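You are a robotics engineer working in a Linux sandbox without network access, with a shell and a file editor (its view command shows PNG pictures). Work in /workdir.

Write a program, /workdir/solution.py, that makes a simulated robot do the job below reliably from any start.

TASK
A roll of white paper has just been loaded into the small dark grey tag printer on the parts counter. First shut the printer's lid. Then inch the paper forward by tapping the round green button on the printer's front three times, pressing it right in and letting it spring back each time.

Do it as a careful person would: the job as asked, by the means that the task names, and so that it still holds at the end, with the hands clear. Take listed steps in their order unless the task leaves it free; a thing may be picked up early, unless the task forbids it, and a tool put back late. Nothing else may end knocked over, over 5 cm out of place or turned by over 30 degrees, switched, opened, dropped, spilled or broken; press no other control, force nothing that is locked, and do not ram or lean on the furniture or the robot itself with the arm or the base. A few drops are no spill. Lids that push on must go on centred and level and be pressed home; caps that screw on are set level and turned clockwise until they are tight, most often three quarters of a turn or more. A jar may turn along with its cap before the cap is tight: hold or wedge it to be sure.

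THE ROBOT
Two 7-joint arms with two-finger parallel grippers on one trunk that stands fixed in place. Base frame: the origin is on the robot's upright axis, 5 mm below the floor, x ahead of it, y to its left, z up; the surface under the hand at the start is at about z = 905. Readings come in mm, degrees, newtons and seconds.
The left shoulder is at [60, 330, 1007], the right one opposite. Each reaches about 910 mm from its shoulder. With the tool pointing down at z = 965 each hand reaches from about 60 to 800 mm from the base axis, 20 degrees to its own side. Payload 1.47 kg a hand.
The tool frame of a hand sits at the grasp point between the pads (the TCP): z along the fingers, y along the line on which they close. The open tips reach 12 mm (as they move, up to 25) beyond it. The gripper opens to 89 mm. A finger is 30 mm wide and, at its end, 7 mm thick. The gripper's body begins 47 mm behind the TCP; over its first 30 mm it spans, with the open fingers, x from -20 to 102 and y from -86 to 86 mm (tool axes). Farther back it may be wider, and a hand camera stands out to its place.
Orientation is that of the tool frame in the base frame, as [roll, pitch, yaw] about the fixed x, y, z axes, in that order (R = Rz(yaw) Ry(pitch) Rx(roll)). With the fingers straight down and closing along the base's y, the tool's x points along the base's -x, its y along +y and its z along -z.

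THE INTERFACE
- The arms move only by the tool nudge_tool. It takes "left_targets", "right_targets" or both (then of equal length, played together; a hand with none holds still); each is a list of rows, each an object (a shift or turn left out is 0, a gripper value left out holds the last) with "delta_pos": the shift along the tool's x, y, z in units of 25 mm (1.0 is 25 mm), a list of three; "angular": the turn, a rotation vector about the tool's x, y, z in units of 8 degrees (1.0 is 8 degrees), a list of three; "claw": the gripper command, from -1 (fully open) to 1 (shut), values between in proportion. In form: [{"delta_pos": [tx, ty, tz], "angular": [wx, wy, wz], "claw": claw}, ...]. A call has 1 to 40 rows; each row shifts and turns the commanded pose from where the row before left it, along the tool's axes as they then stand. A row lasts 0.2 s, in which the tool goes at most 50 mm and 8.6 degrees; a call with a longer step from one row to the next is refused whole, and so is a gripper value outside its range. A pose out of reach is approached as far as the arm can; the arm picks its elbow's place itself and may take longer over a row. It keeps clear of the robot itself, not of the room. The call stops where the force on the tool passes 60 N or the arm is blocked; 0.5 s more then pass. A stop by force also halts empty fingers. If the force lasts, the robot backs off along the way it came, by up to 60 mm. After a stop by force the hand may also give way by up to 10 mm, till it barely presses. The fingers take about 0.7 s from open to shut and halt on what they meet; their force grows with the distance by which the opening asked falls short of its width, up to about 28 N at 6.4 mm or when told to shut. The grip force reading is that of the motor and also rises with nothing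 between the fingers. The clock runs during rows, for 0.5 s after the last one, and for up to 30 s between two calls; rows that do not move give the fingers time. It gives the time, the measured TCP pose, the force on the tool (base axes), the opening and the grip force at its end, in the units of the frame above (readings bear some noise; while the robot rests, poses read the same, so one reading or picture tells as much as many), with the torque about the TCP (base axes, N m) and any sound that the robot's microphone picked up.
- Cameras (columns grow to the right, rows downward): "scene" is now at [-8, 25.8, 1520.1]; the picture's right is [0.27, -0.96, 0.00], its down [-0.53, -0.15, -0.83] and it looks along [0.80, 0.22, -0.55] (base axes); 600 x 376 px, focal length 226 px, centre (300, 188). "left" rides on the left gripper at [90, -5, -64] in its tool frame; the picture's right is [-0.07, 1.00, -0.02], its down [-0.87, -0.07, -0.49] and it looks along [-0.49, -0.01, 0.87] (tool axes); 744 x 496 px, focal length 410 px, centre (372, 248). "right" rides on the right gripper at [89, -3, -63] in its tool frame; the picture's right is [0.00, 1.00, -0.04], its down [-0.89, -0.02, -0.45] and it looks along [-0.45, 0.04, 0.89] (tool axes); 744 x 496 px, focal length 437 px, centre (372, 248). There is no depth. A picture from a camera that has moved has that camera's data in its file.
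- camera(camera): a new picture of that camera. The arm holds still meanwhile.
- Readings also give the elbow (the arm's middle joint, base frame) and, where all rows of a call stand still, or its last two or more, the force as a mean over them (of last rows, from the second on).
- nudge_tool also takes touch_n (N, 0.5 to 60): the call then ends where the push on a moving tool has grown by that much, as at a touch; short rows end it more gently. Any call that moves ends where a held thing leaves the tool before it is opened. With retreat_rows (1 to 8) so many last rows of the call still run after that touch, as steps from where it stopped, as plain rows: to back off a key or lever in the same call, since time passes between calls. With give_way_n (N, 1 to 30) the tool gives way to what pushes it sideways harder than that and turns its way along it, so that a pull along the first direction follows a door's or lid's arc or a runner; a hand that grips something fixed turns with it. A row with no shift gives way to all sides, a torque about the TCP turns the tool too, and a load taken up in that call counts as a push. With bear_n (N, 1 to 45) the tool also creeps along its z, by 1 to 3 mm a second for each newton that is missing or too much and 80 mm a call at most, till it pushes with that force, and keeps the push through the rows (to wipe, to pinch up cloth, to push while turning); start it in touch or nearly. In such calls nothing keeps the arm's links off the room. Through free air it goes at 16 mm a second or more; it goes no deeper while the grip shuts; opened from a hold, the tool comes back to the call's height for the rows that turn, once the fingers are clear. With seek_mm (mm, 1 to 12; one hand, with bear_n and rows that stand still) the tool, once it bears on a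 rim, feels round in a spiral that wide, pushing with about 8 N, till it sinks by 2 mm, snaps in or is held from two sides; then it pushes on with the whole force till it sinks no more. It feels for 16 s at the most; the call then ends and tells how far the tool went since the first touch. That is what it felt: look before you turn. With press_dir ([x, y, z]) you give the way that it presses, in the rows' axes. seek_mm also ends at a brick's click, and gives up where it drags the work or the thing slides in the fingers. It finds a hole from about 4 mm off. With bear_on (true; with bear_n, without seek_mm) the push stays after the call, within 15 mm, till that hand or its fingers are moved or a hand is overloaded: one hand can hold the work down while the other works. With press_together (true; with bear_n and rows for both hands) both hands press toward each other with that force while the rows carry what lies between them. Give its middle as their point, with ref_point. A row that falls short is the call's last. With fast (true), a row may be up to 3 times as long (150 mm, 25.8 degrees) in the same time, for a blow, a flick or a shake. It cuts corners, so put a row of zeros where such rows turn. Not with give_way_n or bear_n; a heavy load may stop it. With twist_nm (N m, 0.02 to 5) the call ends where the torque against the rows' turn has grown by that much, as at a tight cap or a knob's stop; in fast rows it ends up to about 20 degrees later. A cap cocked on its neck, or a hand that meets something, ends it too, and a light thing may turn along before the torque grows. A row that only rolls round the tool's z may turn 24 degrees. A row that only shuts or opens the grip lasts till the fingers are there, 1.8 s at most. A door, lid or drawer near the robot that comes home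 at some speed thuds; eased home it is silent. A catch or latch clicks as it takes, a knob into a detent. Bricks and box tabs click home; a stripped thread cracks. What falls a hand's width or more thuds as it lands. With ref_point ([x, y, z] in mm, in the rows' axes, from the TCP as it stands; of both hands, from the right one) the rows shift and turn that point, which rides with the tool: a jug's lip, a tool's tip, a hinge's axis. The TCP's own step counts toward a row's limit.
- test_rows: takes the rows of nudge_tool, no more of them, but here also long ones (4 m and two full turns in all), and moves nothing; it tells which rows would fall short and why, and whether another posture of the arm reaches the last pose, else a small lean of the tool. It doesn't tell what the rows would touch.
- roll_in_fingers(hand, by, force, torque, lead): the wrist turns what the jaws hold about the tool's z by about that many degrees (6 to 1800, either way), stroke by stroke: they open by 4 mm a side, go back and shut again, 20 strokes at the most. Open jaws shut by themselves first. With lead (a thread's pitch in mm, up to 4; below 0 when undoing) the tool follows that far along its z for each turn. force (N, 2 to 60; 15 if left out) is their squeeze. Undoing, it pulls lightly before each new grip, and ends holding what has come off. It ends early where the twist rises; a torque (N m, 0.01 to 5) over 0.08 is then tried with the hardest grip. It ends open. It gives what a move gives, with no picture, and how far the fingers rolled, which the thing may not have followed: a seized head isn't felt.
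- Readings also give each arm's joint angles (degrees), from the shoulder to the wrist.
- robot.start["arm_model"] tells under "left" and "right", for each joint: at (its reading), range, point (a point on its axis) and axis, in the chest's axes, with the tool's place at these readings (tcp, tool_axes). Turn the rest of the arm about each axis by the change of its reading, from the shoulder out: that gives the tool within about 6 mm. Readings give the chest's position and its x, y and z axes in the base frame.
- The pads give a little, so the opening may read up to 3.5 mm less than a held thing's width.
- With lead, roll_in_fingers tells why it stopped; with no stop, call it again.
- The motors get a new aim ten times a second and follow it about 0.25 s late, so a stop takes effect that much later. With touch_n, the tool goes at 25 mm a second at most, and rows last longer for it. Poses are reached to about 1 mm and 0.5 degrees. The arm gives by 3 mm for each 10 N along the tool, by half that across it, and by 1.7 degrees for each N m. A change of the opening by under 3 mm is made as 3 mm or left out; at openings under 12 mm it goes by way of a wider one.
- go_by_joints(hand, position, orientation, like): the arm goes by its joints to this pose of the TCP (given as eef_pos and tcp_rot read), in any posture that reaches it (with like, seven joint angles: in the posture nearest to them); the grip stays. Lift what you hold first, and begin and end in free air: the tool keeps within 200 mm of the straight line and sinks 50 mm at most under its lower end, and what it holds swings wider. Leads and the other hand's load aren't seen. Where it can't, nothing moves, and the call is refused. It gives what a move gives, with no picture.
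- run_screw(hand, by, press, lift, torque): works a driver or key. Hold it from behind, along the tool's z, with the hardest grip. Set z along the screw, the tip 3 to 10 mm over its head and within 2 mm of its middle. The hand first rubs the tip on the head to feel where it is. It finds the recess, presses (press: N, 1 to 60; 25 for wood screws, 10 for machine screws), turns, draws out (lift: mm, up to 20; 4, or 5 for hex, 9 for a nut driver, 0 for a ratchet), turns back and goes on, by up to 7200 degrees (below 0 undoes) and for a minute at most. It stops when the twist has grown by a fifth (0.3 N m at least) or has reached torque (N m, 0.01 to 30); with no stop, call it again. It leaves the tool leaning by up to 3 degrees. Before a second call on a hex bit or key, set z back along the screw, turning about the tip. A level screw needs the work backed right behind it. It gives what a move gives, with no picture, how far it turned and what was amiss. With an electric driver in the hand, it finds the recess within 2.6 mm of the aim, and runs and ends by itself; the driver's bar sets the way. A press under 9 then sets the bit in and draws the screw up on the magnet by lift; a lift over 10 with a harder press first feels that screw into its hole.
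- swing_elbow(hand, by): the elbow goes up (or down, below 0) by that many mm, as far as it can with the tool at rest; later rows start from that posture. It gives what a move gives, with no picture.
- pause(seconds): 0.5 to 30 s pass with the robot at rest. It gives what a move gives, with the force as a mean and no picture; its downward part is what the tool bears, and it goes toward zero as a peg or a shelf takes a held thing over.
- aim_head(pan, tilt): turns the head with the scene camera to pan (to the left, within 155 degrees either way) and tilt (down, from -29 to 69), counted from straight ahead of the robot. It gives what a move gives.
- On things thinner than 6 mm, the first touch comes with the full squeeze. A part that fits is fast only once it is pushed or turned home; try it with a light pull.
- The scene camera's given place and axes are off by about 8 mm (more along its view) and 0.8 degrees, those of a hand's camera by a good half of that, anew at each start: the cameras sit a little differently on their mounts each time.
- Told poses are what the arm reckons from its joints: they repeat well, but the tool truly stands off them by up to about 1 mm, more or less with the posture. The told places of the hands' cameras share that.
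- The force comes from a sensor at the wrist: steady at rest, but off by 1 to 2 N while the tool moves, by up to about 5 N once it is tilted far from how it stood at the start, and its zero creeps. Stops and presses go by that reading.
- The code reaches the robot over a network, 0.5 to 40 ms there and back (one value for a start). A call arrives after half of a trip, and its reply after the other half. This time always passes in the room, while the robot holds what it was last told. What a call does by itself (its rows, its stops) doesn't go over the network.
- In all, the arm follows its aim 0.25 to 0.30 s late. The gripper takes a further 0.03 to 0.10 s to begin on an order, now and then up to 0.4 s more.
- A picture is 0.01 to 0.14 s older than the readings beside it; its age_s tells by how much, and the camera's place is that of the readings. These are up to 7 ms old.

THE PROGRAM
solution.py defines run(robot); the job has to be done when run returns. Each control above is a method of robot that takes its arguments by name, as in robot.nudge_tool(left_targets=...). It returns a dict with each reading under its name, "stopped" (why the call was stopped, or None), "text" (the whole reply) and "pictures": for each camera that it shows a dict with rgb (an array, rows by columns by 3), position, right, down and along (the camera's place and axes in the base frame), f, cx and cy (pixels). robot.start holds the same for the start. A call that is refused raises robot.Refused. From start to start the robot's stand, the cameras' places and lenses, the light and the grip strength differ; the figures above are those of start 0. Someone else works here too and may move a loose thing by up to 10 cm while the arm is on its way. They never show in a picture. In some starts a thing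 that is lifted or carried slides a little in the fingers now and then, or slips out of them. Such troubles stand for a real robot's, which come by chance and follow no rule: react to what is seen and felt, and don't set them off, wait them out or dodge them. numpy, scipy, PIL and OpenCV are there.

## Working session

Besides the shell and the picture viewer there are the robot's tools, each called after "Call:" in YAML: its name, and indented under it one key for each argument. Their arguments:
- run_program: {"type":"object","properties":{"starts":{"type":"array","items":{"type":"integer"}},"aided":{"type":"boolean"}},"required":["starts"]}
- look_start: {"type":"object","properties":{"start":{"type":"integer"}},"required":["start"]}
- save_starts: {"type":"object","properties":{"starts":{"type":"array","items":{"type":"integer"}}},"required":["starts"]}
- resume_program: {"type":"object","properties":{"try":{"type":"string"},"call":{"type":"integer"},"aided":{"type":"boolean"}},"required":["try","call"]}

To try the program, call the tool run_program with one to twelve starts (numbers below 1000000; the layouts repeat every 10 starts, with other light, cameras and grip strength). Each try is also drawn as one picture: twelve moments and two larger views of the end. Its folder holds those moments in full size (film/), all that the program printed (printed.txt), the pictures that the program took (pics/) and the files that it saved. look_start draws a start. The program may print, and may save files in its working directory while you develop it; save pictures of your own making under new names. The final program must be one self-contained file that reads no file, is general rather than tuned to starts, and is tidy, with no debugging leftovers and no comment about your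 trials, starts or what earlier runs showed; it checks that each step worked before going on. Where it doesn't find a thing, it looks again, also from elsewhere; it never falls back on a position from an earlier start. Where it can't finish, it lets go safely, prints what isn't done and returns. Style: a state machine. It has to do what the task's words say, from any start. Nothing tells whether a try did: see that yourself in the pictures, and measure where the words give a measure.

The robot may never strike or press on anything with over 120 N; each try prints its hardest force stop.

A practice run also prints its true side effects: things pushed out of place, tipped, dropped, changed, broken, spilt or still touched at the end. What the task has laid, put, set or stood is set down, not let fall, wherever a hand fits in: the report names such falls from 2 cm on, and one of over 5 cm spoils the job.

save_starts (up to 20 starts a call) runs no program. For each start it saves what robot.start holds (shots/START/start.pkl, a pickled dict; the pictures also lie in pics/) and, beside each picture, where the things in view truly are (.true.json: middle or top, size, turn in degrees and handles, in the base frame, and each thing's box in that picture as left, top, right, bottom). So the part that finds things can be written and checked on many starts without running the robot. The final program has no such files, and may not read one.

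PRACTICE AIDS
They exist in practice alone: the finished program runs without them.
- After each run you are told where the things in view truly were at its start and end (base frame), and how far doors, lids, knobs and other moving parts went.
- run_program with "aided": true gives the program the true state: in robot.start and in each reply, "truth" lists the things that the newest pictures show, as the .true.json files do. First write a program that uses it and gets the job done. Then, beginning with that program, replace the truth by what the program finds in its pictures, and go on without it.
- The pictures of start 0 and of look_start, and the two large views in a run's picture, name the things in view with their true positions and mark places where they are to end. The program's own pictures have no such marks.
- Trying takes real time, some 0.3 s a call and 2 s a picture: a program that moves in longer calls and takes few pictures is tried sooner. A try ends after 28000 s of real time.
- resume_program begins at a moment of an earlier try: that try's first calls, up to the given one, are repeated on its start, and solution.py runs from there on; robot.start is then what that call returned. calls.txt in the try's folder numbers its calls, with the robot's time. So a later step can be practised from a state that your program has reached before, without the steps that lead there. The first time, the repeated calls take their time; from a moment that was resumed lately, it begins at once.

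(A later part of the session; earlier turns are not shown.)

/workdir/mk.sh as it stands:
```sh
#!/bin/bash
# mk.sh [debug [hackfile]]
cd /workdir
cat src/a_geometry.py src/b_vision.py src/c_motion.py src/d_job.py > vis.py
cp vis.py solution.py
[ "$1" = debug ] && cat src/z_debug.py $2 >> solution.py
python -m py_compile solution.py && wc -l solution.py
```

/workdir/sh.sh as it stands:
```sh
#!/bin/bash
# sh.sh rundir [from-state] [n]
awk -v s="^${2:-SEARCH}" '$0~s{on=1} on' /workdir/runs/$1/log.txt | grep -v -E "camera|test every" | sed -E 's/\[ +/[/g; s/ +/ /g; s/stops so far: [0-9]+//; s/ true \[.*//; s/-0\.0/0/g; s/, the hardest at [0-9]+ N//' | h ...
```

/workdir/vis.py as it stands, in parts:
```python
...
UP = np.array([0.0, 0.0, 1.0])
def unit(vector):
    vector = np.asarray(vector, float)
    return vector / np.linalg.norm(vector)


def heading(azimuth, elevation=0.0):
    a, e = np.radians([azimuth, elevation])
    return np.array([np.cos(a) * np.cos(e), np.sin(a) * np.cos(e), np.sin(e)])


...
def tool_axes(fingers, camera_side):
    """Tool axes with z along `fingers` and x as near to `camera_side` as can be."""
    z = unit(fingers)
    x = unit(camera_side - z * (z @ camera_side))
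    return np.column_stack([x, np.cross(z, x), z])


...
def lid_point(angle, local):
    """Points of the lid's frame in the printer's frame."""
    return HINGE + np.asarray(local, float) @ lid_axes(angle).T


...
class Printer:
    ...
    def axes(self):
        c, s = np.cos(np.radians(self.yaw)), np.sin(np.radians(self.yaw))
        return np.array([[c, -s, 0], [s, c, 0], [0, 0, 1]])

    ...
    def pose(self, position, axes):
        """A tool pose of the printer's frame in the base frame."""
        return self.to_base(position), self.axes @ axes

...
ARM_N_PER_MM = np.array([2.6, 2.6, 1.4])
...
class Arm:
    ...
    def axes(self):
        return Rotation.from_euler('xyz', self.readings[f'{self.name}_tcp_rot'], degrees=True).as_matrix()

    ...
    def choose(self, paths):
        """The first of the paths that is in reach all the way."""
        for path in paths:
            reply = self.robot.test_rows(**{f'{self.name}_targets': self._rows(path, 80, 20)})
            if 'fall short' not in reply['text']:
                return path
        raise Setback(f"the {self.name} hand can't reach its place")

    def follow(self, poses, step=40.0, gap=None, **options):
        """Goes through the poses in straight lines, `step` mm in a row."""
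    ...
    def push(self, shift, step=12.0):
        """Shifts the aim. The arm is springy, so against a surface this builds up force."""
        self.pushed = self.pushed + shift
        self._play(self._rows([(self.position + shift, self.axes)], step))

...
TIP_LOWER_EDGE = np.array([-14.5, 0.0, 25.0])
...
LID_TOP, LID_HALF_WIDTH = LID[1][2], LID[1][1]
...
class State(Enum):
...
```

Call:
run_program:
  starts: [100,101,102,103,104,105,106,107,108,109]

```text
start 100: the program ran to its end; ended at 108 s after 64 calls; force stops 0; side effects: none; picture: runs/019_start100/film.png
truly, at the start (base frame, mm): printer lid middle [771.0, 32.0, 1134.0], turned to 95.0 degrees (shut 0.0, open 95.0); print button middle [530.0, -7.0, 982.0], slid to -0.0 (shut 0.0, open 4.0); delivered oil filter middle [356.0, -141.0, 960.0], turned -90.0 degrees; brake cleaner can cap middle [600.0, -145.0, 1096.0], turned 173.0 degrees; scale pan middle [595.0, -371.0, 962.0], slid to -0.0 (shut 0.0, open 3.0); core scale middle [595.0, -371.0, 930.0], turned -93.0 degrees; brake cleaner can middle [600.0, -145.0, 1003.0], turned 173.0 degrees; delivered brake pads box middle [341.0, 91.0, 945.0], turned -101.0 degrees
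truly, at the end (base frame, mm): printer lid middle [649.0, 38.0, 1023.0], turned to -0.0 degrees (shut 0.0, open 95.0); print button middle [530.0, -7.0, 982.0], slid to -0.0 (shut 0.0, open 4.0); delivered brake pads box middle [341.0, 91.0, 945.0], turned -101.0 degrees; brake cleaner can cap middle [600.0, -145.0, 1096.0], turned 173.0 degrees; delivered oil filter middle [356.0, -141.0, 960.0], turned -90.0 degrees; brake cleaner can middle [600.0, -145.0, 1003.0], turned 173.0 degrees; tag printer middle [591.0, 41.0, 960.0], turned -93.0 degrees; roll of tag paper middle [656.0, 38.0, 953.0], turned -93.0 degrees; tag printer's cord middle [733.0, -58.0, 921.0]
truly, parts that move: printer lid turns from 0 (shut) to 95 (open) degrees: 95 at the start, -0 to 95 on the way, -0 at the end; print button slides from 0 (shut) to 4 (open) mm: -0 at the start, -0 to 4 on the way, -0 at the end; scale pan slides from 0 (shut) to 3 (open) mm: -0 at the start, -0 to -0 on the way, -0 at the end
Done: the lid is shut and the button was tapped 3 times.

start 101: the program ran to its end; ended at 172 s after 118 calls; force stops 0; side effects: none; picture: runs/019_start101/film.png
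truly, at the start (base frame, mm): printer lid middle [779.0, 66.0, 1121.0], turned to 88.5 degrees (shut 0.0, open 95.0); print button middle [554.0, 10.0, 968.0], slid to -0.0 (shut 0.0, open 4.0); delivered oil filter middle [341.0, -100.0, 946.0], turned -45.0 degrees; delivered brake pads box middle [343.0, 75.0, 929.0], turned -87.0 degrees
truly, at the end (base frame, mm): printer lid middle [686.0, 77.0, 1009.0], turned to -0.0 degrees (shut 0.0, open 95.0); print button middle [575.0, 15.0, 968.0], slid to -0.0 (shut 0.0, open 4.0); delivered oil filter middle [341.0, -100.0, 946.0], turned -45.0 degrees; delivered brake pads box middle [343.0, 75.0, 929.0], turned -87.0 degrees; tag printer middle [629.0, 71.0, 946.0], turned -84.0 degrees; scale pan middle [614.0, -310.0, 948.0], slid to -0.0 (shut 0.0, open 3.0); tag printer's cord middle [770.0, -9.0, 907.0]; core scale middle [614.0, -310.0, 916.0], turned -130.0 degrees
truly, parts that move: printer lid turns from 0 (shut) to 95 (open) degrees: 88.5 at the start, -0 to 88.5 on the way, -0 at the end; print button slides from 0 (shut) to 4 (open) mm: -0 at the start, -0 to 4 on the way, -0 at the end; scale pan slides from 0 (shut) to 3 (open) mm: -0 at the start, -0 to -0 on the way, -0 at the end
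TAP: the printer gives way
Done: the lid is shut and the button was tapped 3 times.

start 102: the program ran to its end; ended at 113 s after 65 calls; force stops 0; side effects: none; picture: runs/019_start102/film.png
truly, at the start (base frame, mm): printer lid middle [875.0, 195.0, 1124.0], turned to 95.0 degrees (shut 0.0, open 95.0); print button middle [762.0, -22.0, 972.0], slid to -0.0 (shut 0.0, open 4.0)
truly, at the end (base frame, mm): printer lid middle [797.0, 100.0, 1013.0], turned to -0.0 degrees (shut 0.0, open 95.0); print button middle [762.0, -22.0, 972.0], slid to -0.0 (shut 0.0, open 4.0); oil filter middle [727.0, -183.0, 950.0], turned 97.0 degrees; delivered brake pads box middle [548.0, -98.0, 933.0], turned -63.0 degrees; delivered oil filter middle [770.0, -316.0, 950.0], turned -55.0 degrees; tag printer middle [761.0, 55.0, 950.0], turned -39.0 degrees; roll of tag paper middle [802.0, 106.0, 942.0], turned -39.0 degrees; scale pan middle [1033.0, -166.0, 952.0], slid to -0.0 (shut 0.0, open 3.0); tag printer's cord middle [924.0, 111.0, 911.0]
truly, parts that move: printer lid turns from 0 (shut) to 95 (open) degrees: 95 at the start, -0 to 95 on the way, -0 at the end; print button slides from 0 (shut) to 4 (open) mm: -0 at the start, -0 to 4 on the way, -0 at the end; scale pan slides from 0 (shut) to 3 (open) mm: -0 at the start, -0 to -0 on the way, -0 at the end
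Done: the lid is shut and the button was tapped 3 times.

start 103: the program ran to its end; ended at 110 s after 66 calls; force stops 0; side effects: none; picture: runs/019_start103/film.png
truly, at the start (base frame, mm): printer lid middle [827.0, 90.0, 1139.0], turned to 88.9 degrees (shut 0.0, open 95.0); print button middle [605.0, 20.0, 987.0], slid to -0.0 (shut 0.0, open 4.0); delivered oil filter middle [433.0, -134.0, 964.0], turned -51.0 degrees; delivered brake pads box middle [392.0, 48.0, 947.0], turned -72.0 degrees; scale pan middle [679.0, -273.0, 967.0], slid to -0.0 (shut 0.0, open 3.0)
truly, at the end (base frame, mm): printer lid middle [717.0, 80.0, 1027.0], turned to -0.0 degrees (shut 0.0, open 95.0); print button middle [605.0, 20.0, 987.0], slid to -0.0 (shut 0.0, open 4.0); delivered brake pads box middle [392.0, 48.0, 947.0], turned -72.0 degrees; delivered oil filter middle [433.0, -134.0, 964.0], turned -51.0 degrees; tag printer middle [659.0, 75.0, 964.0], turned -85.0 degrees; roll of tag paper middle [724.0, 81.0, 957.0], turned -85.0 degrees; scale pan middle [679.0, -273.0, 967.0], slid to -0.0 (shut 0.0, open 3.0); tag printer's cord middle [813.0, -3.0, 926.0]; core scale middle [679.0, -273.0, 934.0], turned -97.0 degrees
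truly, parts that move: printer lid turns from 0 (shut) to 95 (open) degrees: 88.9 at the start, -0 to 88.9 on the way, -0 at the end; print button slides from 0 (shut) to 4 (open) mm: -0 at the start, -0 to 4 on the way, -0 at the end; scale pan slides from 0 (shut) to 3 (open) mm: -0 at the start, -0 to -0 on the way, -0 at the end
Done: the lid is shut and the button was tapped 3 times.

start 104: the program ran to its end; ended at 108 s after 68 calls; force stops 0; side effects: none; picture: runs/019_start104/film.png
truly, at the start (base frame, mm): printer lid middle [838.0, 95.0, 1130.0], turned to 87.8 degrees (shut 0.0, open 95.0); print button middle [616.0, 33.0, 978.0], slid to -0.0 (shut 0.0, open 4.0); delivered oil filter middle [442.0, -173.0, 955.0], turned -95.0 degrees; penetrant can cap middle [571.0, -98.0, 1091.0], turned 10.0 degrees; penetrant can middle [571.0, -98.0, 998.0], turned 10.0 degrees; delivered brake pads box middle [391.0, 124.0, 939.0], turned -97.0 degrees
truly, at the end (base frame, mm): printer lid middle [730.0, 89.0, 1018.0], turned to -0.0 degrees (shut 0.0, open 95.0); print button middle [616.0, 33.0, 978.0], slid to -0.0 (shut 0.0, open 4.0); penetrant can cap middle [571.0, -98.0, 1091.0], turned 10.0 degrees; penetrant can middle [571.0, -98.0, 998.0], turned 10.0 degrees; delivered brake pads box middle [391.0, 124.0, 939.0], turned -97.0 degrees; delivered oil filter middle [442.0, -173.0, 955.0], turned -95.0 degrees; tag printer middle [672.0, 86.0, 955.0], turned -87.0 degrees; roll of tag paper middle [737.0, 90.0, 948.0], turned -87.0 degrees; tag printer's cord middle [823.0, 2.0, 917.0]
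truly, parts that move: printer lid turns from 0 (shut) to 95 (open) degrees: 87.8 at the start, -0 to 87.8 on the way, -0 at the end; print button slides from 0 (shut) to 4 (open) mm: -0 at the start, -0 to 4 on the way, -0 at the end; scale pan slides from 0 (shut) to 3 (open) mm: -0 at the start, -0 to -0 on the way, -0 at the end
Done: the lid is shut and the button was tapped 3 times.

start 105: the program ran to its end; ended at 102 s after 64 calls; force stops 0; side effects: none; picture: runs/019_start105/film.png
truly, at the start (base frame, mm): printer lid middle [827.0, 51.0, 1125.0], turned to 89.0 degrees (shut 0.0, open 95.0); print button middle [598.0, 6.0, 973.0], slid to -0.0 (shut 0.0, open 4.0); delivered oil filter middle [387.0, -193.0, 950.0], turned -52.0 degrees; delivered brake pads box middle [368.0, 118.0, 935.0], turned -85.0 degrees; scale pan middle [674.0, -273.0, 953.0], slid to -0.0 (shut 0.0, open 3.0)
truly, at the end (base frame, mm): printer lid middle [716.0, 54.0, 1013.0], turned to -0.0 degrees (shut 0.0, open 95.0); print button middle [598.0, 6.0, 973.0], slid to -0.0 (shut 0.0, open 4.0); delivered brake pads box middle [368.0, 118.0, 935.0], turned -85.0 degrees; delivered oil filter middle [387.0, -193.0, 950.0], turned -52.0 degrees; tag printer middle [658.0, 55.0, 950.0], turned -91.0 degrees; roll of tag paper middle [723.0, 54.0, 943.0], turned -91.0 degrees; scale pan middle [674.0, -273.0, 953.0], slid to -0.0 (shut 0.0, open 3.0); tag printer's cord middle [803.0, -40.0, 912.0]; core scale middle [674.0, -273.0, 920.0], turned -90.0 degrees
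truly, parts that move: printer lid turns from 0 (shut) to 95 (open) degrees: 89 at the start, -0 to 89 on the way, -0 at the end; print button slides from 0 (shut) to 4 (open) mm: -0 at the start, -0 to 4 on the way, -0 at the end; scale pan slides from 0 (shut) to 3 (open) mm: -0 at the start, -0 to -0 on the way, -0 at the end
Done: the lid is shut and the button was tapped 3 times.

start 106: the program ran to its end; ended at 104 s after 64 calls; force stops 0; side effects: none; picture: runs/019_start106/film.png
truly, at the start (base frame, mm): printer lid middle [802.0, 198.0, 1121.0], turned to 95.0 degrees (shut 0.0, open 95.0); print button middle [670.0, -8.0, 969.0], slid to -0.0 (shut 0.0, open 4.0); brake cleaner can cap middle [591.0, -161.0, 1082.0], turned 128.0 degrees; delivered brake pads box middle [442.0, -105.0, 930.0], turned -34.0 degrees
truly, at the end (base frame, mm): printer lid middle [717.0, 110.0, 1010.0], turned to -0.0 degrees (shut 0.0, open 95.0); print button middle [670.0, -8.0, 969.0], slid to -0.0 (shut 0.0, open 4.0); brake cleaner can cap middle [591.0, -161.0, 1082.0], turned 128.0 degrees; brake cleaner can middle [591.0, -161.0, 990.0], turned 128.0 degrees; delivered brake pads box middle [442.0, -105.0, 930.0], turned -34.0 degrees; delivered oil filter middle [683.0, -243.0, 947.0], turned -74.0 degrees; tag printer middle [677.0, 69.0, 947.0], turned -45.0 degrees; roll of tag paper middle [722.0, 115.0, 940.0], turned -45.0 degrees; tag printer's cord middle [844.0, 109.0, 908.0]
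truly, parts that move: printer lid turns from 0 (shut) to 95 (open) degrees: 95 at the start, -0 to 95 on the way, -0 at the end; print button slides from 0 (shut) to 4 (open) mm: -0 at the start, -0 to 4 on the way, -0 at the end; scale pan slides from 0 (shut) to 3 (open) mm: -0 at the start, -0 to -0 on the way, -0 at the end
Done: the lid is shut and the button was tapped 3 times.

start 107: the program ran to its end; ended at 100 s after 64 calls; force stops 0; side effects: none; picture: runs/019_start107/film.png
truly, at the start (base frame, mm): printer lid middle [826.0, 46.0, 1123.0], turned to 95.0 degrees (shut 0.0, open 95.0); print button middle [592.0, -25.0, 971.0], slid to -0.0 (shut 0.0, open 4.0); delivered oil filter middle [374.0, -170.0, 948.0], turned -117.0 degrees; delivered brake pads box middle [370.0, 13.0, 931.0], turned -67.0 degrees
truly, at the end (base frame, mm): printer lid middle [704.0, 35.0, 1011.0], turned to -0.0 degrees (shut 0.0, open 95.0); print button middle [592.0, -25.0, 971.0], slid to -0.0 (shut 0.0, open 4.0); delivered brake pads box middle [370.0, 13.0, 931.0], turned -67.0 degrees; delivered oil filter middle [374.0, -170.0, 948.0], turned -117.0 degrees; tag printer middle [647.0, 30.0, 948.0], turned -85.0 degrees; roll of tag paper middle [711.0, 36.0, 941.0], turned -85.0 degrees; tag printer's cord middle [800.0, -48.0, 910.0]
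truly, parts that move: printer lid turns from 0 (shut) to 95 (open) degrees: 95 at the start, -0 to 95 on the way, -0 at the end; print button slides from 0 (shut) to 4 (open) mm: -0 at the start, -0 to 4 on the way, -0 at the end; scale pan slides from 0 (shut) to 3 (open) mm: -0 at the start, -0 to -0 on the way, -0 at the end
Done: the lid is shut and the button was tapped 3 times.

start 108: the program ran to its end; ended at 115 s after 67 calls; force stops 0; side effects: none; picture: runs/019_start108/film.png
truly, at the start (base frame, mm): printer lid middle [810.0, 50.0, 1137.0], turned to 95.0 degrees (shut 0.0, open 95.0); print button middle [566.0, 29.0, 985.0], slid to -0.0 (shut 0.0, open 4.0); delivered oil filter middle [405.0, -75.0, 962.0], turned -98.0 degrees; scale pan middle [618.0, -310.0, 965.0], slid to -0.0 (shut 0.0, open 3.0); core scale middle [618.0, -310.0, 932.0], turned -102.0 degrees; delivered brake pads box middle [371.0, 161.0, 946.0], turned -106.0 degrees
truly, at the end (base frame, mm): printer lid middle [688.0, 64.0, 1025.0], turned to -0.0 degrees (shut 0.0, open 95.0); print button middle [566.0, 28.0, 985.0], slid to -0.0 (shut 0.0, open 4.0); delivered oil filter middle [405.0, -75.0, 962.0], turned -98.0 degrees; delivered brake pads box middle [371.0, 161.0, 946.0], turned -106.0 degrees; tag printer middle [631.0, 71.0, 962.0], turned -97.0 degrees; roll of tag paper middle [695.0, 64.0, 955.0], turned -97.0 degrees; tag printer's cord middle [765.0, -37.0, 924.0]
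truly, parts that move: printer lid turns from 0 (shut) to 95 (open) degrees: 95 at the start, -0 to 95 on the way, -0 at the end; print button slides from 0 (shut) to 4 (open) mm: -0 at the start, -0 to 4 on the way, -0 at the end; scale pan slides from 0 (shut) to 3 (open) mm: -0 at the start, -0 to -0 on the way, -0 at the end
Done: the lid is shut and the button was tapped 3 times.

start 109: the program ran to its end; ended at 97 s after 65 calls; force stops 0; side effects: none; picture: runs/019_start109/film.png
truly, at the start (base frame, mm): printer lid middle [813.0, 27.0, 1133.0], turned to 92.4 degrees (shut 0.0, open 95.0); print button middle [575.0, -7.0, 980.0], slid to -0.0 (shut 0.0, open 4.0); penetrant can cap middle [547.0, -125.0, 1093.0], turned -133.0 degrees; delivered oil filter middle [376.0, -104.0, 958.0], turned -81.0 degrees; delivered brake pads box middle [344.0, 65.0, 941.0], turned -97.0 degrees; penetrant can middle [547.0, -125.0, 1001.0], turned -133.0 degrees
truly, at the end (base frame, mm): printer lid middle [695.0, 35.0, 1021.0], turned to -0.0 degrees (shut 0.0, open 95.0); print button middle [575.0, -7.0, 980.0], slid to -0.0 (shut 0.0, open 4.0); penetrant can cap middle [547.0, -125.0, 1093.0], turned -133.0 degrees; penetrant can middle [547.0, -125.0, 1001.0], turned -133.0 degrees; delivered oil filter middle [376.0, -104.0, 958.0], turned -81.0 degrees; delivered brake pads box middle [344.0, 65.0, 941.0], turned -97.0 degrees; tag printer middle [638.0, 39.0, 958.0], turned -94.0 degrees; roll of tag paper middle [703.0, 34.0, 951.0], turned -94.0 degrees; tag printer's cord middle [777.0, -62.0, 919.0]
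truly, parts that move: printer lid turns from 0 (shut) to 95 (open) degrees: 92.4 at the start, -0 to 92.4 on the way, -0 at the end; print button slides from 0 (shut) to 4 (open) mm: -0 at the start, -0 to 4 on the way, -0 at the end; scale pan slides from 0 (shut) to 3 (open) mm: -0 at the start, -0 to -0 on the way, -0 at the end
Done: the lid is shut and the button was tapped 3 times.
```

```bash
cd /workdir && ./mk.sh debug; sed -n 48,85p runs/019_start101/calls.txt | cut -c1-160
```

```text
933 solution.py
48 76.2 s test_rows
49 83.3 s nudge_tool
50 83.3 s camera
51 83.4 s test_rows
52 84.9 s nudge_tool
53 87.5 s nudge_tool
54 89.4 s nudge_tool
55 90.3 s nudge_tool
56 91.1 s nudge_tool
57 91.8 s nudge_tool
58 92.5 s nudge_tool
59 93.3 s nudge_tool
60 94.0 s nudge_tool
61 94.8 s nudge_tool
62 95.5 s nudge_tool
63 96.5 s nudge_tool
64 97.2 s nudge_tool
65 97.9 s nudge_tool
66 98.7 s nudge_tool
67 99.4 s nudge_tool
68 100.7 s nudge_tool
69 103.6 s nudge_tool
70 105.0 s nudge_tool
71 109.0 s nudge_tool
72 109.1 s camera
73 111.2 s go_by_joints
74 115.7 s go_by_joints
75 115.7 s test_rows
76 118.0 s nudge_tool
77 118.0 s camera
78 118.1 s test_rows
79 120.0 s nudge_tool
80 120.0 s camera
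81 120.1 s test_rows
82 126.0 s nudge_tool
83 126.0 s camera
84 126.1 s camera
85 126.2 s test_rows
```

Call:
run_program:
  starts: [101]
  aided: true

```text
start 101: the program ran to its end; ended at 170 s after 117 calls; force stops 0; side effects: none; picture: runs/020_start101/film.png
truly, at the start (base frame, mm): printer lid middle [779.0, 66.0, 1121.0], turned to 88.5 degrees (shut 0.0, open 95.0); print button middle [554.0, 10.0, 968.0], slid to -0.0 (shut 0.0, open 4.0); delivered oil filter middle [341.0, -100.0, 946.0], turned -45.0 degrees; delivered brake pads box middle [343.0, 75.0, 929.0], turned -87.0 degrees
truly, at the end (base frame, mm): printer lid middle [686.0, 76.0, 1009.0], turned to -0.0 degrees (shut 0.0, open 95.0); print button middle [574.0, 15.0, 968.0], slid to -0.0 (shut 0.0, open 4.0); delivered oil filter middle [341.0, -100.0, 946.0], turned -45.0 degrees; delivered brake pads box middle [343.0, 75.0, 929.0], turned -87.0 degrees; tag printer middle [628.0, 71.0, 946.0], turned -84.0 degrees; scale pan middle [614.0, -310.0, 948.0], slid to -0.0 (shut 0.0, open 3.0); tag printer's cord middle [770.0, -10.0, 907.0]; core scale middle [614.0, -310.0, 916.0], turned -130.0 degrees
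truly, parts that move: printer lid turns from 0 (shut) to 95 (open) degrees: 88.5 at the start, -0 to 88.5 on the way, -0 at the end; print button slides from 0 (shut) to 4 (open) mm: -0 at the start, -0 to 4 on the way, -0 at the end; scale pan slides from 0 (shut) to 3 (open) mm: -0 at the start, -0 to -0 on the way, -0 at the end
cal [ 0.8 -1.3 -1.7  0.1 -0.1]
cal [-1.5 -1.   0.8  0.3  0. ]
TAP: the printer gives way
cal [-2.8  0.5  0.7  0.2  0. ]
cal [-0.4 -1.7  0.8  0.4  0. ]
Done: the lid is shut and the button was tapped 3 times.
```

```bash
cd /workdir && ./sh.sh 020_start101 STEADY 200 200 | sed -E 's/J \[[^]]*\]//; s/ lid 0//' | awk '/^[A-Z]/{st=$1} st=="TAP"||st=="STEADY"' | head -64
```

```text
STEADY
 nu l 69.6 tcp [124. 3.2 156.9] F [-0.3 0.1 0.3] Fo [0 0 0]  btn 0
 nu l 71.2 tcp [122.8 3.7 152.9] F [0.5 1.7 20.9] Fo [0 0 0]  btn 0
 nu l 72.3 tcp [122.3 3.9 152.8] F [5.4 -0.4 28.6] Fo [0 0 0]  btn 0
 nu l 73.1 tcp [122.5 3.9 152.5] F [6.7 -0.7 31.2] Fo [0 0 0]  btn 0
 nu l 73.8 tcp [122.4 4. 152.5] F [9.2 -1.5 30.8] Fo [0 0 0]  btn 0
 nu l 74.5 tcp [122.4 3.9 152.5] F [8.2 -0.1 31.9] Fo [0 0 0]  btn 0
 nu l 75.3 tcp [122.4 3.9 152.5] F [8.1 -0.1 31.9] Fo [0 0 0]  btn 0
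TAP
 nu r 90.2 tcp [-39.9 -46.4 92.4] F [0.6 0.1 0.5] Fo [8 0 32]  btn 0
 nu r 91.0 tcp [-39. -46.3 92.8] F [-1.1 -0.4 1. ] Fo [8 0 32]  btn 0
 nu r 91.7 tcp [-38.8 -46.3 92.8] F [-5.9 -2.3 2.7] Fo [8 0 32]  btn 0
 nu r 92.5 tcp [-38.6 -46.1 92.7] F [-9.8 -3.6 3.4] Fo [9 0 31]  btn 0.5
 nu r 93.2 tcp [-37.6 -46.2 92.8] F [-12.7 -5.1 4.2] Fo [9 0 31]  btn 1.1
 nu r 93.9 tcp [-37. -46. 92.7] F [-16.5 -6.3 4.9] Fo [9 0 31]  btn 1.8
 nu r 94.7 tcp [-36.3 -45.8 92.8] F [-19.3 -7.2 5.6] Fo [9 0 31]  btn 2.2
 nu r 95.4 tcp [-35.7 -45.5 92.7] F [-22.2 -8.2 5.9] Fo [10 -1 31]  btn 2.9 heard: click
 nu r 96.3 tcp [-34.4 -45.3 93. ] F [-34. -12.3 8.1] Fo [11 -1 31]  btn 4.0
 nu r 97.1 tcp [-34.1 -45.1 92.9] F [-33.5 -10.6 7.6] Fo [12 0 31]  btn 4.0
 nu r 97.8 tcp [-34.4 -44.9 92.9] F [-29.4 -7.3 6.7] Fo [14 2 32]  btn 4.0
 nu r 98.6 tcp [-34.1 -45.1 92.9] F [-31.6 -8. 6.6] Fo [16 2 29]  btn 4.0
 nu r 99.3 tcp [-34.5 -44.2 92.9] F [-32.6 -7.4 6.9] Fo [18 3 29]  btn 4.0
STEADY
 nu l 131.3 tcp [121.2 7.9 156.9] F [-0.2 0.3 -0.3] Fo [0 0 1]  btn 0
 nu l 132.8 tcp [119.8 8.6 152.7] F [0.7 1.4 20.1] Fo [0 0 0]  btn 0
 nu l 133.9 tcp [119. 8.5 152.7] F [5.7 -0.7 28.4] Fo [0 0 1]  btn 0
 nu l 134.8 tcp [119.4 8.6 152.6] F [9. -1.2 32.1] Fo [0 0 1]  btn 0
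 nu l 135.5 tcp [119.4 8.6 152.6] F [9.1 -0.9 31.6] Fo [0 0 1]  btn 0
 nu l 136.2 tcp [119.4 8.6 152.6] F [8.2 -0. 32. ] Fo [0 0 1]  btn 0
 nu l 137.0 tcp [119.4 8.6 152.6] F [8.2 0.1 32. ] Fo [0 0 1]  btn 0
TAP
 nu r 151.3 tcp [-39.7 -46.8 92.6] F [0.7 -0.1 0.5] Fo [8 0 32]  btn 0
 nu r 152.1 tcp [-39.1 -46.8 92.9] F [-1.8 -0.6 1.2] Fo [8 0 32]  btn 0
 nu r 152.8 tcp [-38.9 -46.8 93. ] F [-5.2 -1.4 1.3] Fo [8 0 32]  btn 0
 nu r 153.6 tcp [-38.7 -46.9 92.8] F [-9.3 -2.7 2.1] Fo [9 0 31]  btn 0.4
 nu r 154.3 tcp [-38.3 -46.4 92.8] F [-12.9 -4.1 3.9] Fo [9 0 32]  btn 1.1
 nu r 155.0 tcp [-36.7 -46.2 92.9] F [-18.2 -7.3 5.5] Fo [10 0 31]  btn 2.0
 nu r 155.8 tcp [-36.2 -46. 93. ] F [-20.4 -8.3 6. ] Fo [10 0 31]  btn 2.5 heard: click
 nu r 156.7 tcp [-35.9 -45.8 93. ] F [-20.6 -6.5 5.2] Fo [16 2 30]  btn 2.7
 nu r 157.7 tcp [-34.7 -45.4 93.2] F [-34.4 -11.2 8.2] Fo [17 2 30]  btn 4.0
 nu r 158.8 tcp [-52.8 -48.1 91.6] F [0.8 -0.3 0.3] Fo [14 2 31]  btn 0
TAP
 nu r 160.5 tcp [-34.8 -46.5 92.4] F [-35.8 -13.4 8.3] Fo [17 2 30]  btn 4.0 heard: click
 nu r 161.8 tcp [-53.2 -47.7 91.1] F [0.7 -0.1 0.8] Fo [15 3 31]  btn 0
```

```bash
cd /workdir && cat > src/h_hold.py <<'EOF'

def HACK(job, spy):
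    def steady():
        arm = job.lid_arm; P = job.printer
        for slant, pitch in ((70, -50), (70, -62), (70, -74), (100, -62), (40, -62)):
            ax = tool_axes(heading(-slant, pitch), UP)
            poses = [P.pose(lid_point(0, [90, -30, LID_TOP + r]) - ax @ TIP_LOWER_EDGE, ax) for r in (30, 4)]
            try:
                arm.follow(arm.choose([poses]), step=15)
                start, idle = arm.position, arm.force
                for _ in range(8):
                    f = arm.force - idle
                    n = max(f[2], 10) * 1.3
                    wanted = min(n + 10, 48) * UP + 0.45 * f[2] * P.axes[:, 0]
                    strain = start + arm.pushed - arm.position
                    goal = strain + (f - wanted) / ARM_N_PER_MM
                    goal[2] = max(goal[2], -np.sqrt(36 ** 2 - goal[:2] @ goal[:2]))
                    arm.push(goal - strain, step=5)
                print(slant, pitch, 'F', (arm.force - idle) @ P.axes, 'strain', (start + arm.pushed - arm.position) @ P.axes, 'slip', (arm.position - start) @ P.axes)
            except Setback as e: print(slant, pitch, e); continue
            arm.follow(poses[:1])
        return State.CLEAR
    job.steady = steady
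EOF
./mk.sh debug src/h_hold.py
```

```text
956 solution.py
```

Call:
run_program:
  starts: [101,102,106]
  aided: true

```text
start 101: the program ran to its end; ended at 112 s after 80 calls; force stops 0; side effects: none; picture: runs/021_start101/film.png
truly, at the start (base frame, mm): printer lid middle [779.0, 66.0, 1121.0], turned to 88.5 degrees (shut 0.0, open 95.0); print button middle [554.0, 10.0, 968.0], slid to -0.0 (shut 0.0, open 4.0); delivered oil filter middle [341.0, -100.0, 946.0], turned -45.0 degrees; delivered brake pads box middle [343.0, 75.0, 929.0], turned -87.0 degrees
truly, at the end (base frame, mm): printer lid middle [669.0, 63.0, 1009.0], turned to -0.0 degrees (shut 0.0, open 95.0); print button middle [554.0, 10.0, 968.0], slid to -0.0 (shut 0.0, open 4.0); delivered oil filter middle [341.0, -100.0, 946.0], turned -45.0 degrees; roll of tag paper middle [677.0, 64.0, 938.0], turned -88.0 degrees; tag printer middle [612.0, 62.0, 946.0], turned -88.0 degrees; delivered brake pads box middle [343.0, 75.0, 929.0], turned -87.0 degrees; scale pan middle [614.0, -310.0, 948.0], slid to -0.0 (shut 0.0, open 3.0)
truly, parts that move: printer lid turns from 0 (shut) to 95 (open) degrees: 88.5 at the start, -0 to 88.5 on the way, -0 at the end; print button slides from 0 (shut) to 4 (open) mm: -0 at the start, -0 to -0 on the way, -0 at the end; scale pan slides from 0 (shut) to 3 (open) mm: -0 at the start, -0 to -0 on the way, -0 at the end
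cal [ 1.4 -1.2 -1.   0.1 -0.2]
70 -50 F [14.2 -1.4 31. ] strain [-10.2  -4.6 -34.2] slip [-1.8  0.5 -4.2]
70 -62 F [15.  -1.  29.2] strain [-10.   -3.4 -34.4] slip [-1.6  0.5 -4.4]
70 -74 F [12.9  0.3 32.7] strain [ -8.4  -3.3 -34.9] slip [-1.5 -0.2 -5. ]
100 -62 the left hand can't reach its place
40 -62 the left arm stopped: stopped in row 1 (left hand): the arm was blocked; the commanded pose is now the measured one
Done: the lid is shut and the button was tapped 0 times.

start 102: the program ran to its end; ended at 87 s after 46 calls; force stops 0; side effects: none; picture: runs/021_start102/film.png
truly, at the start (base frame, mm): printer lid middle [875.0, 195.0, 1124.0], turned to 95.0 degrees (shut 0.0, open 95.0); print button middle [762.0, -22.0, 972.0], slid to -0.0 (shut 0.0, open 4.0)
truly, at the end (base frame, mm): printer lid middle [797.0, 100.0, 1013.0], turned to -0.0 degrees (shut 0.0, open 95.0); print button middle [762.0, -22.0, 972.0], slid to -0.0 (shut 0.0, open 4.0); delivered brake pads box middle [548.0, -98.0, 933.0], turned -63.0 degrees; roll of tag paper middle [802.0, 106.0, 942.0], turned -39.0 degrees; tag printer middle [761.0, 55.0, 950.0], turned -39.0 degrees; oil filter middle [727.0, -183.0, 950.0], turned 97.0 degrees
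truly, parts that move: printer lid turns from 0 (shut) to 95 (open) degrees: 95 at the start, -0 to 95 on the way, -0 at the end; print button slides from 0 (shut) to 4 (open) mm: -0 at the start, -0 to -0 on the way, -0 at the end; scale pan slides from 0 (shut) to 3 (open) mm: -0 at the start, -0 to -0 on the way, -0 at the end
cal [ 2.4 -1.5 -6.9 -0.4 -0.6]
70 -50 the left arm stopped: stopped in row 1 (left hand): the arm was blocked; the commanded pose is now the measured one
70 -62 the left hand can't reach its place
70 -74 the left hand can't reach its place
100 -62 the left hand can't reach its place
40 -62 the left hand can't reach its place
Done: the lid is shut and the button was tapped 0 times.

start 106: the program ran to its end; ended at 97 s after 60 calls; force stops 0; side effects: none; picture: runs/021_start106/film.png
truly, at the start (base frame, mm): printer lid middle [802.0, 198.0, 1121.0], turned to 95.0 degrees (shut 0.0, open 95.0); print button middle [670.0, -8.0, 969.0], slid to -0.0 (shut 0.0, open 4.0); brake cleaner can cap middle [591.0, -161.0, 1082.0], turned 128.0 degrees; delivered brake pads box middle [442.0, -105.0, 930.0], turned -34.0 degrees
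truly, at the end (base frame, mm): printer lid middle [717.0, 110.0, 1010.0], turned to -0.0 degrees (shut 0.0, open 95.0); print button middle [670.0, -8.0, 969.0], slid to -0.0 (shut 0.0, open 4.0); brake cleaner can cap middle [591.0, -161.0, 1082.0], turned 128.0 degrees; brake cleaner can middle [591.0, -161.0, 990.0], turned 128.0 degrees; delivered brake pads box middle [442.0, -105.0, 930.0], turned -34.0 degrees; roll of tag paper middle [722.0, 115.0, 940.0], turned -45.0 degrees; tag printer middle [676.0, 69.0, 947.0], turned -45.0 degrees
truly, parts that move: printer lid turns from 0 (shut) to 95 (open) degrees: 95 at the start, -0 to 95 on the way, -0 at the end; print button slides from 0 (shut) to 4 (open) mm: -0 at the start, -0 to -0 on the way, -0 at the end; scale pan slides from 0 (shut) to 3 (open) mm: -0 at the start, -0 to -0 on the way, -0 at the end
cal [-0.7  1.  -3.3 -0.4 -1. ]
70 -50 the left arm stopped: stopped in row 1 (left hand): the arm was blocked; the commanded pose is now the measured one
70 -62 the left arm stopped: stopped in row 1 (left hand): the arm was blocked; the commanded pose is now the measured one
70 -74 the left hand can't reach its place
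100 -62 the left arm stopped: stopped in row 1 (left hand): the arm was blocked; the commanded pose is now the measured one
40 -62 the left arm stopped: stopped in row 1 (left hand): the arm was blocked; the commanded pose is now the measured one
Done: the lid is shut and the button was tapped 0 times.
```

```bash
cd /workdir && ./sh.sh 021_start106 STEADY 20 150 | sed -E 's/ lid 0//; s/Fo \[[^]]*\]//'; ./sh.sh 021_start102 STEADY 11 150 | sed -E 's/ lid 0//; s/Fo \[[^]]*\]//';  ./sh.sh 021_start101 STEADY 60 150 | sed -E 's/ lid 0//; s/Fo \[[^]]*\]//' | tail -9
```

```text
(no output)
```

```bash
cd /workdir && f(){ sed -E 's/ lid 0//; s/Fo \[[^]]*\]//'; }; ./sh.sh 021_start106 CHECK 26 150 | tail -18 | f; echo; ./sh.sh 021_start102 CHECK 19 150 | tail -11 | grep tcp | f; echo;  ./sh.sh 021_start101 CHECK 70 150 | f | tail -8
```

```text
 nu l 67.7 tcp [128.2 -25.4 157.1] F [-0.1 0.1 0.6]  J [9, 24, 10, 90, 3, 27, -10] btn 0
 nu l 69.1 tcp [127.9 -24.9 153. ] F [-1.8 2.8 11.8]  J [9, 23, 10, 92, 4, 25, -11] btn 0
 nu l 70.0 tcp [127.5 -24.5 152.8] F [0. 2.4 19.7]  J [9, 23, 10, 93, 3, 23, -10] btn 0
 nu l 71.2 tcp [127.3 -24. 152.6] F [2.6 2.8 28.3]  J [9, 23, 9, 94, 3, 21, -10] btn 0
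 nu l 72.4 tcp [127.1 -23.7 152.8] F [0.3 -0.6 1.6]  J [10, 22, 9, 95, 3, 20, -10] btn 0  stopped in row 1 (left hand): the arm was bl
 nu l 74.0 tcp [129.9 -30.8 156.8] F [0. 0.3 0.9]  J [12, 32, 7, 71, 0, 50, -7] btn 0 
 nu l 75.4 tcp [129.9 -30.3 153.1] F [-1.4 2.8 12.8]  J [12, 31, 7, 73, 0, 48, -8] btn 0 
 nu l 76.5 tcp [129.7 -30. 153.1] F [0.4 2.1 20.1]  J [12, 30, 7, 75, 0, 46, -8] btn 0 
 nu l 77.7 tcp [129.2 -29.8 153. ] F [2.7 2.2 30.2]  J [12, 29, 7, 76, -1, 44, -7] btn 0 
 nu l 78.9 tcp [129. -29.6 153.3] F [-0.1 0.1 2.2]  J [12, 29, 7, 78, -1, 43, -7] btn 0  stopped in row 1 (left hand): the arm was blo
 test left hand would fall short: row 1 (row 1: the arm is stretched; short by 5.0 mm and 2.0 degrees; another posture of the arm reaches the last pos
 nu l 80.7 tcp [130. -30.8 157.5] F [-0.1 0.1 0.7]  J [2, 39, 18, 60, 7, 62, -42] btn 0 
 nu l 82.1 tcp [129.4 -30.7 153. ] F [-1.6 2.6 13.4]  J [2, 38, 19, 62, 7, 59, -43] btn 0 
 nu l 83.2 tcp [129.1 -30.3 153. ] F [0.1 1.3 22.3]  J [2, 37, 19, 64, 8, 57, -43] btn 0 
 nu l 84.4 tcp [128.6 -29.7 153.1] F [4.1 -0.6 31.2]  J [1, 35, 19, 67, 8, 55, -44] btn 0 
 nu l 85.6 tcp [128.4 -29.6 153.4] F [-0.6 0.2 2.2]  J [1, 35, 19, 68, 8, 54, -44] btn 0  stopped in row 1 (left hand): the arm was bl
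 nu l 88.2 tcp [131. -31.2 157.1] F [-0.2 0.1 0.4]  J [24, 34, -5, 66, -11, 55, 31] btn 0 
 nu l 89.6 tcp [131. -31.2 153.1] F [-1.3 2.8 12. ]  J [24, 33, -5, 69, -12, 53, 31] btn 0 

 nu l 76.9 tcp [126.9 -28. 157.4] F [-0.3 1.3 0.7]  J [-6, 50, 43, 57, -41, 44, 14] btn 0
 nu l 78.3 tcp [127. -28.6 152.6] F [-0.9 1.6 10.7]  J [-7, 50, 43, 59, -41, 42, 15] btn 0
 nu l 79.2 tcp [126.8 -28.2 152.5] F [0.5 2.6 18.4]  J [-7, 49, 43, 60, -42, 40, 15] btn 0
 nu l 80.4 tcp [126.7 -27.7 152.3] F [4.3 -1.5 26.8]  J [-8, 48, 42, 63, -42, 38, 17] btn 0
 nu l 81.6 tcp [126.9 -28.1 152.6] F [-0.6 1.6 2.4]  J [-8, 48, 42, 63, -42, 37, 17] btn 0  stopped in row 1 (left hand): the arm was 
 nu l 86.6 tcp [-29.3 233.8 334.5] F [-0. 1.9 0.5]  J [-22, -39, 40, 136, 13, 9, 12] btn 0 

 test left hand would fall short: row 1, 2, 3 (row 1: the arm is stretched; short by 1.0 mm and 4.0 degrees; no clear posture reaches the last pose fr
 nu l 103.3 tcp [133.4 -32.3 157.8] F [0.6 0.4 -0.4]  J [18, 26, 7, 80, 5, 48, -17] btn 0
 nu l 104.6 tcp [133.1 -31.3 153.2] F [-3.1 1.9 11.4]  J [18, 25, 7, 82, 5, 46, -18] btn 0
 nu l 105.7 tcp [132.6 -31.1 153.1] F [1.4 0.4 19.3]  J [18, 24, 7, 84, 6, 44, -18] btn 0
 nu l 106.9 tcp [132.2 -31. 153.1] F [4.3 -0.1 28.7]  J [18, 23, 7, 86, 6, 42, -18] btn 0
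 nu l 108.1 tcp [131.8 -30.8 153.4] F [0.4 -0.2 0.9]  J [17, 23, 8, 87, 6, 40, -18] btn 0  stopped in row 1 (left hand): the arm was 
CLEAR
 nu l 112.5 tcp [-25.8 235.4 340.4] F [0.4 0.2 0.1]  J [6, -23, -20, 120, 62, 64, -89] btn 0 
```

```bash
cd /workdir && cat > src/h_hold.py <<'EOF'

def HACK(job, spy):
    def steady():
        arm = job.lid_arm; P = job.printer
        for slant, pitch, d in ((70, -50, (0, 0, -1)), (70, -50, (-.4, 0, -1)), (70, -62, (-.4, 0, -1)), (70, -35, (-.4, 0, -1))):
            ax = tool_axes(heading(-slant, pitch), UP); d = P.axes @ unit(d)
            poses = [P.pose(lid_point(0, [90, -30, LID_TOP + r]) - ax @ TIP_LOWER_EDGE, ax) for r in (30, 4)]
            msg = ''
            try:
                arm.follow(arm.choose([poses]), step=15)
                start, idle, A, J = arm.position, arm.force, arm.axes, np.array(arm.readings['left_joint angles'])
                arm.push(-4 * UP)
                for s in range(28, 45):
                    strain = start + arm.pushed - arm.position
                    arm.push(s * d - strain, step=5)
                    strain = start + arm.pushed - arm.position
                    msg = f"F {(arm.force - idle) @ P.axes} strain {np.linalg.norm(strain):.1f} turn {np.degrees(Rotation.from_matrix(A.T @ arm.axes).magnitude()):.1f} dJ {np.array(arm.readings['left_joint angles']) - J}"
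            except Setback as e: print(slant, pitch, msg, str(e)[:60])
            arm.follow(poses[:1])
        return State.DONE
    job.steady = steady
EOF
./mk.sh debug src/h_hold.py
```

```text
954 solution.py
```

Call:
run_program:
  starts: [101,102]
  aided: true

```text
start 101: the program ran to its end; ended at 126 s after 104 calls; force stops 0; side effects: printer was pushed out of place; picture: runs/022_start101/film.png
truly, at the start (base frame, mm): printer lid middle [779.0, 66.0, 1121.0], turned to 88.5 degrees (shut 0.0, open 95.0); print button middle [554.0, 10.0, 968.0], slid to -0.0 (shut 0.0, open 4.0); delivered oil filter middle [341.0, -100.0, 946.0], turned -45.0 degrees; delivered brake pads box middle [343.0, 75.0, 929.0], turned -87.0 degrees
truly, at the end (base frame, mm): printer lid middle [589.0, 91.0, 1009.0], turned to -0.0 degrees (shut 0.0, open 95.0); print button middle [471.0, 45.0, 968.0], slid to -0.0 (shut 0.0, open 4.0); roll of tag paper middle [597.0, 91.0, 938.0], turned -92.0 degrees; tag printer's cord middle [727.0, -21.0, 909.0]; tag printer middle [532.0, 93.0, 946.0], turned -92.0 degrees; long M14 bolt middle [807.0, -149.0, 940.0], turned 110.0 degrees; delivered oil filter middle [341.0, -100.0, 946.0], turned -45.0 degrees; scale pan middle [614.0, -310.0, 948.0], slid to -0.0 (shut 0.0, open 3.0); core scale middle [614.0, -310.0, 916.0], turned -130.0 degrees; delivered brake pads box middle [315.0, 79.0, 929.0], turned -92.0 degrees
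truly, parts that move: printer lid turns from 0 (shut) to 95 (open) degrees: 88.5 at the start, -0 to 88.5 on the way, -0 at the end; print button slides from 0 (shut) to 4 (open) mm: -0 at the start, -0 to -0 on the way, -0 at the end; scale pan slides from 0 (shut) to 3 (open) mm: -0 at the start, -0 to -0 on the way, -0 at the end
cal [ 1.1 -1.3 -1.9  0.1 -0.2]
70 -50 F [-6.9  1.1 35.3] strain 37.0 turn 2.6 dJ [-0.8 -1.4  1.3  3.7  2.5 -3.8 -4. ] the left arm stopped: stopped in row 1 (left hand): the arm 
70 -50 F [18.1 -6.4 31.4] strain 37.9 turn 4.3 dJ [-0.1 -8.1  1.7 13.5  4.3 -8.6 -6.7] the left arm stopped: stopped in row 1 (left hand): the arm 
70 -62 F [21.  -6.8 30.4] strain 39.1 turn 4.4 dJ [  1.5 -13.    0.9  21.7   1.4 -12.7  -4.6] the left arm stopped: stopped in row 1 (left hand): the arm 
70 -35 F [20.8 -6.3 34.6] strain 39.1 turn 4.6 dJ [ -1.5  -4.3   2.1   8.1   8.2  -4.5 -10. ] the left arm stopped: stopped in row 1 (left hand): the arm 
Done: the lid is shut and the button was tapped 0 times.

start 102: the program ran to its end; ended at 114 s after 79 calls; force stops 0; side effects: none; picture: runs/022_start102/film.png
truly, at the start (base frame, mm): printer lid middle [875.0, 195.0, 1124.0], turned to 95.0 degrees (shut 0.0, open 95.0); print button middle [762.0, -22.0, 972.0], slid to -0.0 (shut 0.0, open 4.0)
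truly, at the end (base frame, mm): printer lid middle [797.0, 100.0, 1013.0], turned to -0.0 degrees (shut 0.0, open 95.0); print button middle [762.0, -22.0, 972.0], slid to -0.0 (shut 0.0, open 4.0); roll of tag paper middle [802.0, 106.0, 942.0], turned -39.0 degrees; tag printer middle [761.0, 55.0, 950.0], turned -39.0 degrees; tag printer's cord middle [924.0, 111.0, 911.0]; oil filter middle [727.0, -183.0, 950.0], turned 97.0 degrees; scale pan middle [1033.0, -166.0, 952.0], slid to -0.0 (shut 0.0, open 3.0); delivered brake pads box middle [548.0, -98.0, 933.0], turned -63.0 degrees; core scale middle [1033.0, -166.0, 920.0], turned -54.0 degrees; delivered oil filter middle [770.0, -316.0, 950.0], turned -55.0 degrees
truly, parts that move: printer lid turns from 0 (shut) to 95 (open) degrees: 95 at the start, -0 to 95 on the way, -0 at the end; print button slides from 0 (shut) to 4 (open) mm: -0 at the start, -0 to -0 on the way, -0 at the end; scale pan slides from 0 (shut) to 3 (open) mm: -0 at the start, -0 to -0 on the way, -0 at the end
cal [ 2.6 -1.1 -6.8 -0.4 -0.6]
70 -50 F [-0.4  2.1 28.9] strain 34.0 turn 2.6 dJ [-1.9 -1.7 -0.9  5.6 -1.1 -6.   2.5] the left arm stopped: stopped in row 1 (left hand): the arm 
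70 -50 F [ 9.8 -2.3 27.4] strain 36.1 turn 3.2 dJ [-1.4 -6.5 -2.5 12.9 -2.9 -9.1  8.5] the left arm stopped: stopped in row 1 (left hand): the arm 
70 -62  the left hand can't reach its place
70 -35 F [10.6 -0.2 28.9] strain 35.8 turn 3.5 dJ [  7.8  -6.  -12.1   6.5  -7.9  -8.2  15.7] the left arm stopped: stopped in row 1 (left hand): the arm 
Done: the lid is shut and the button was tapped 0 times.
```

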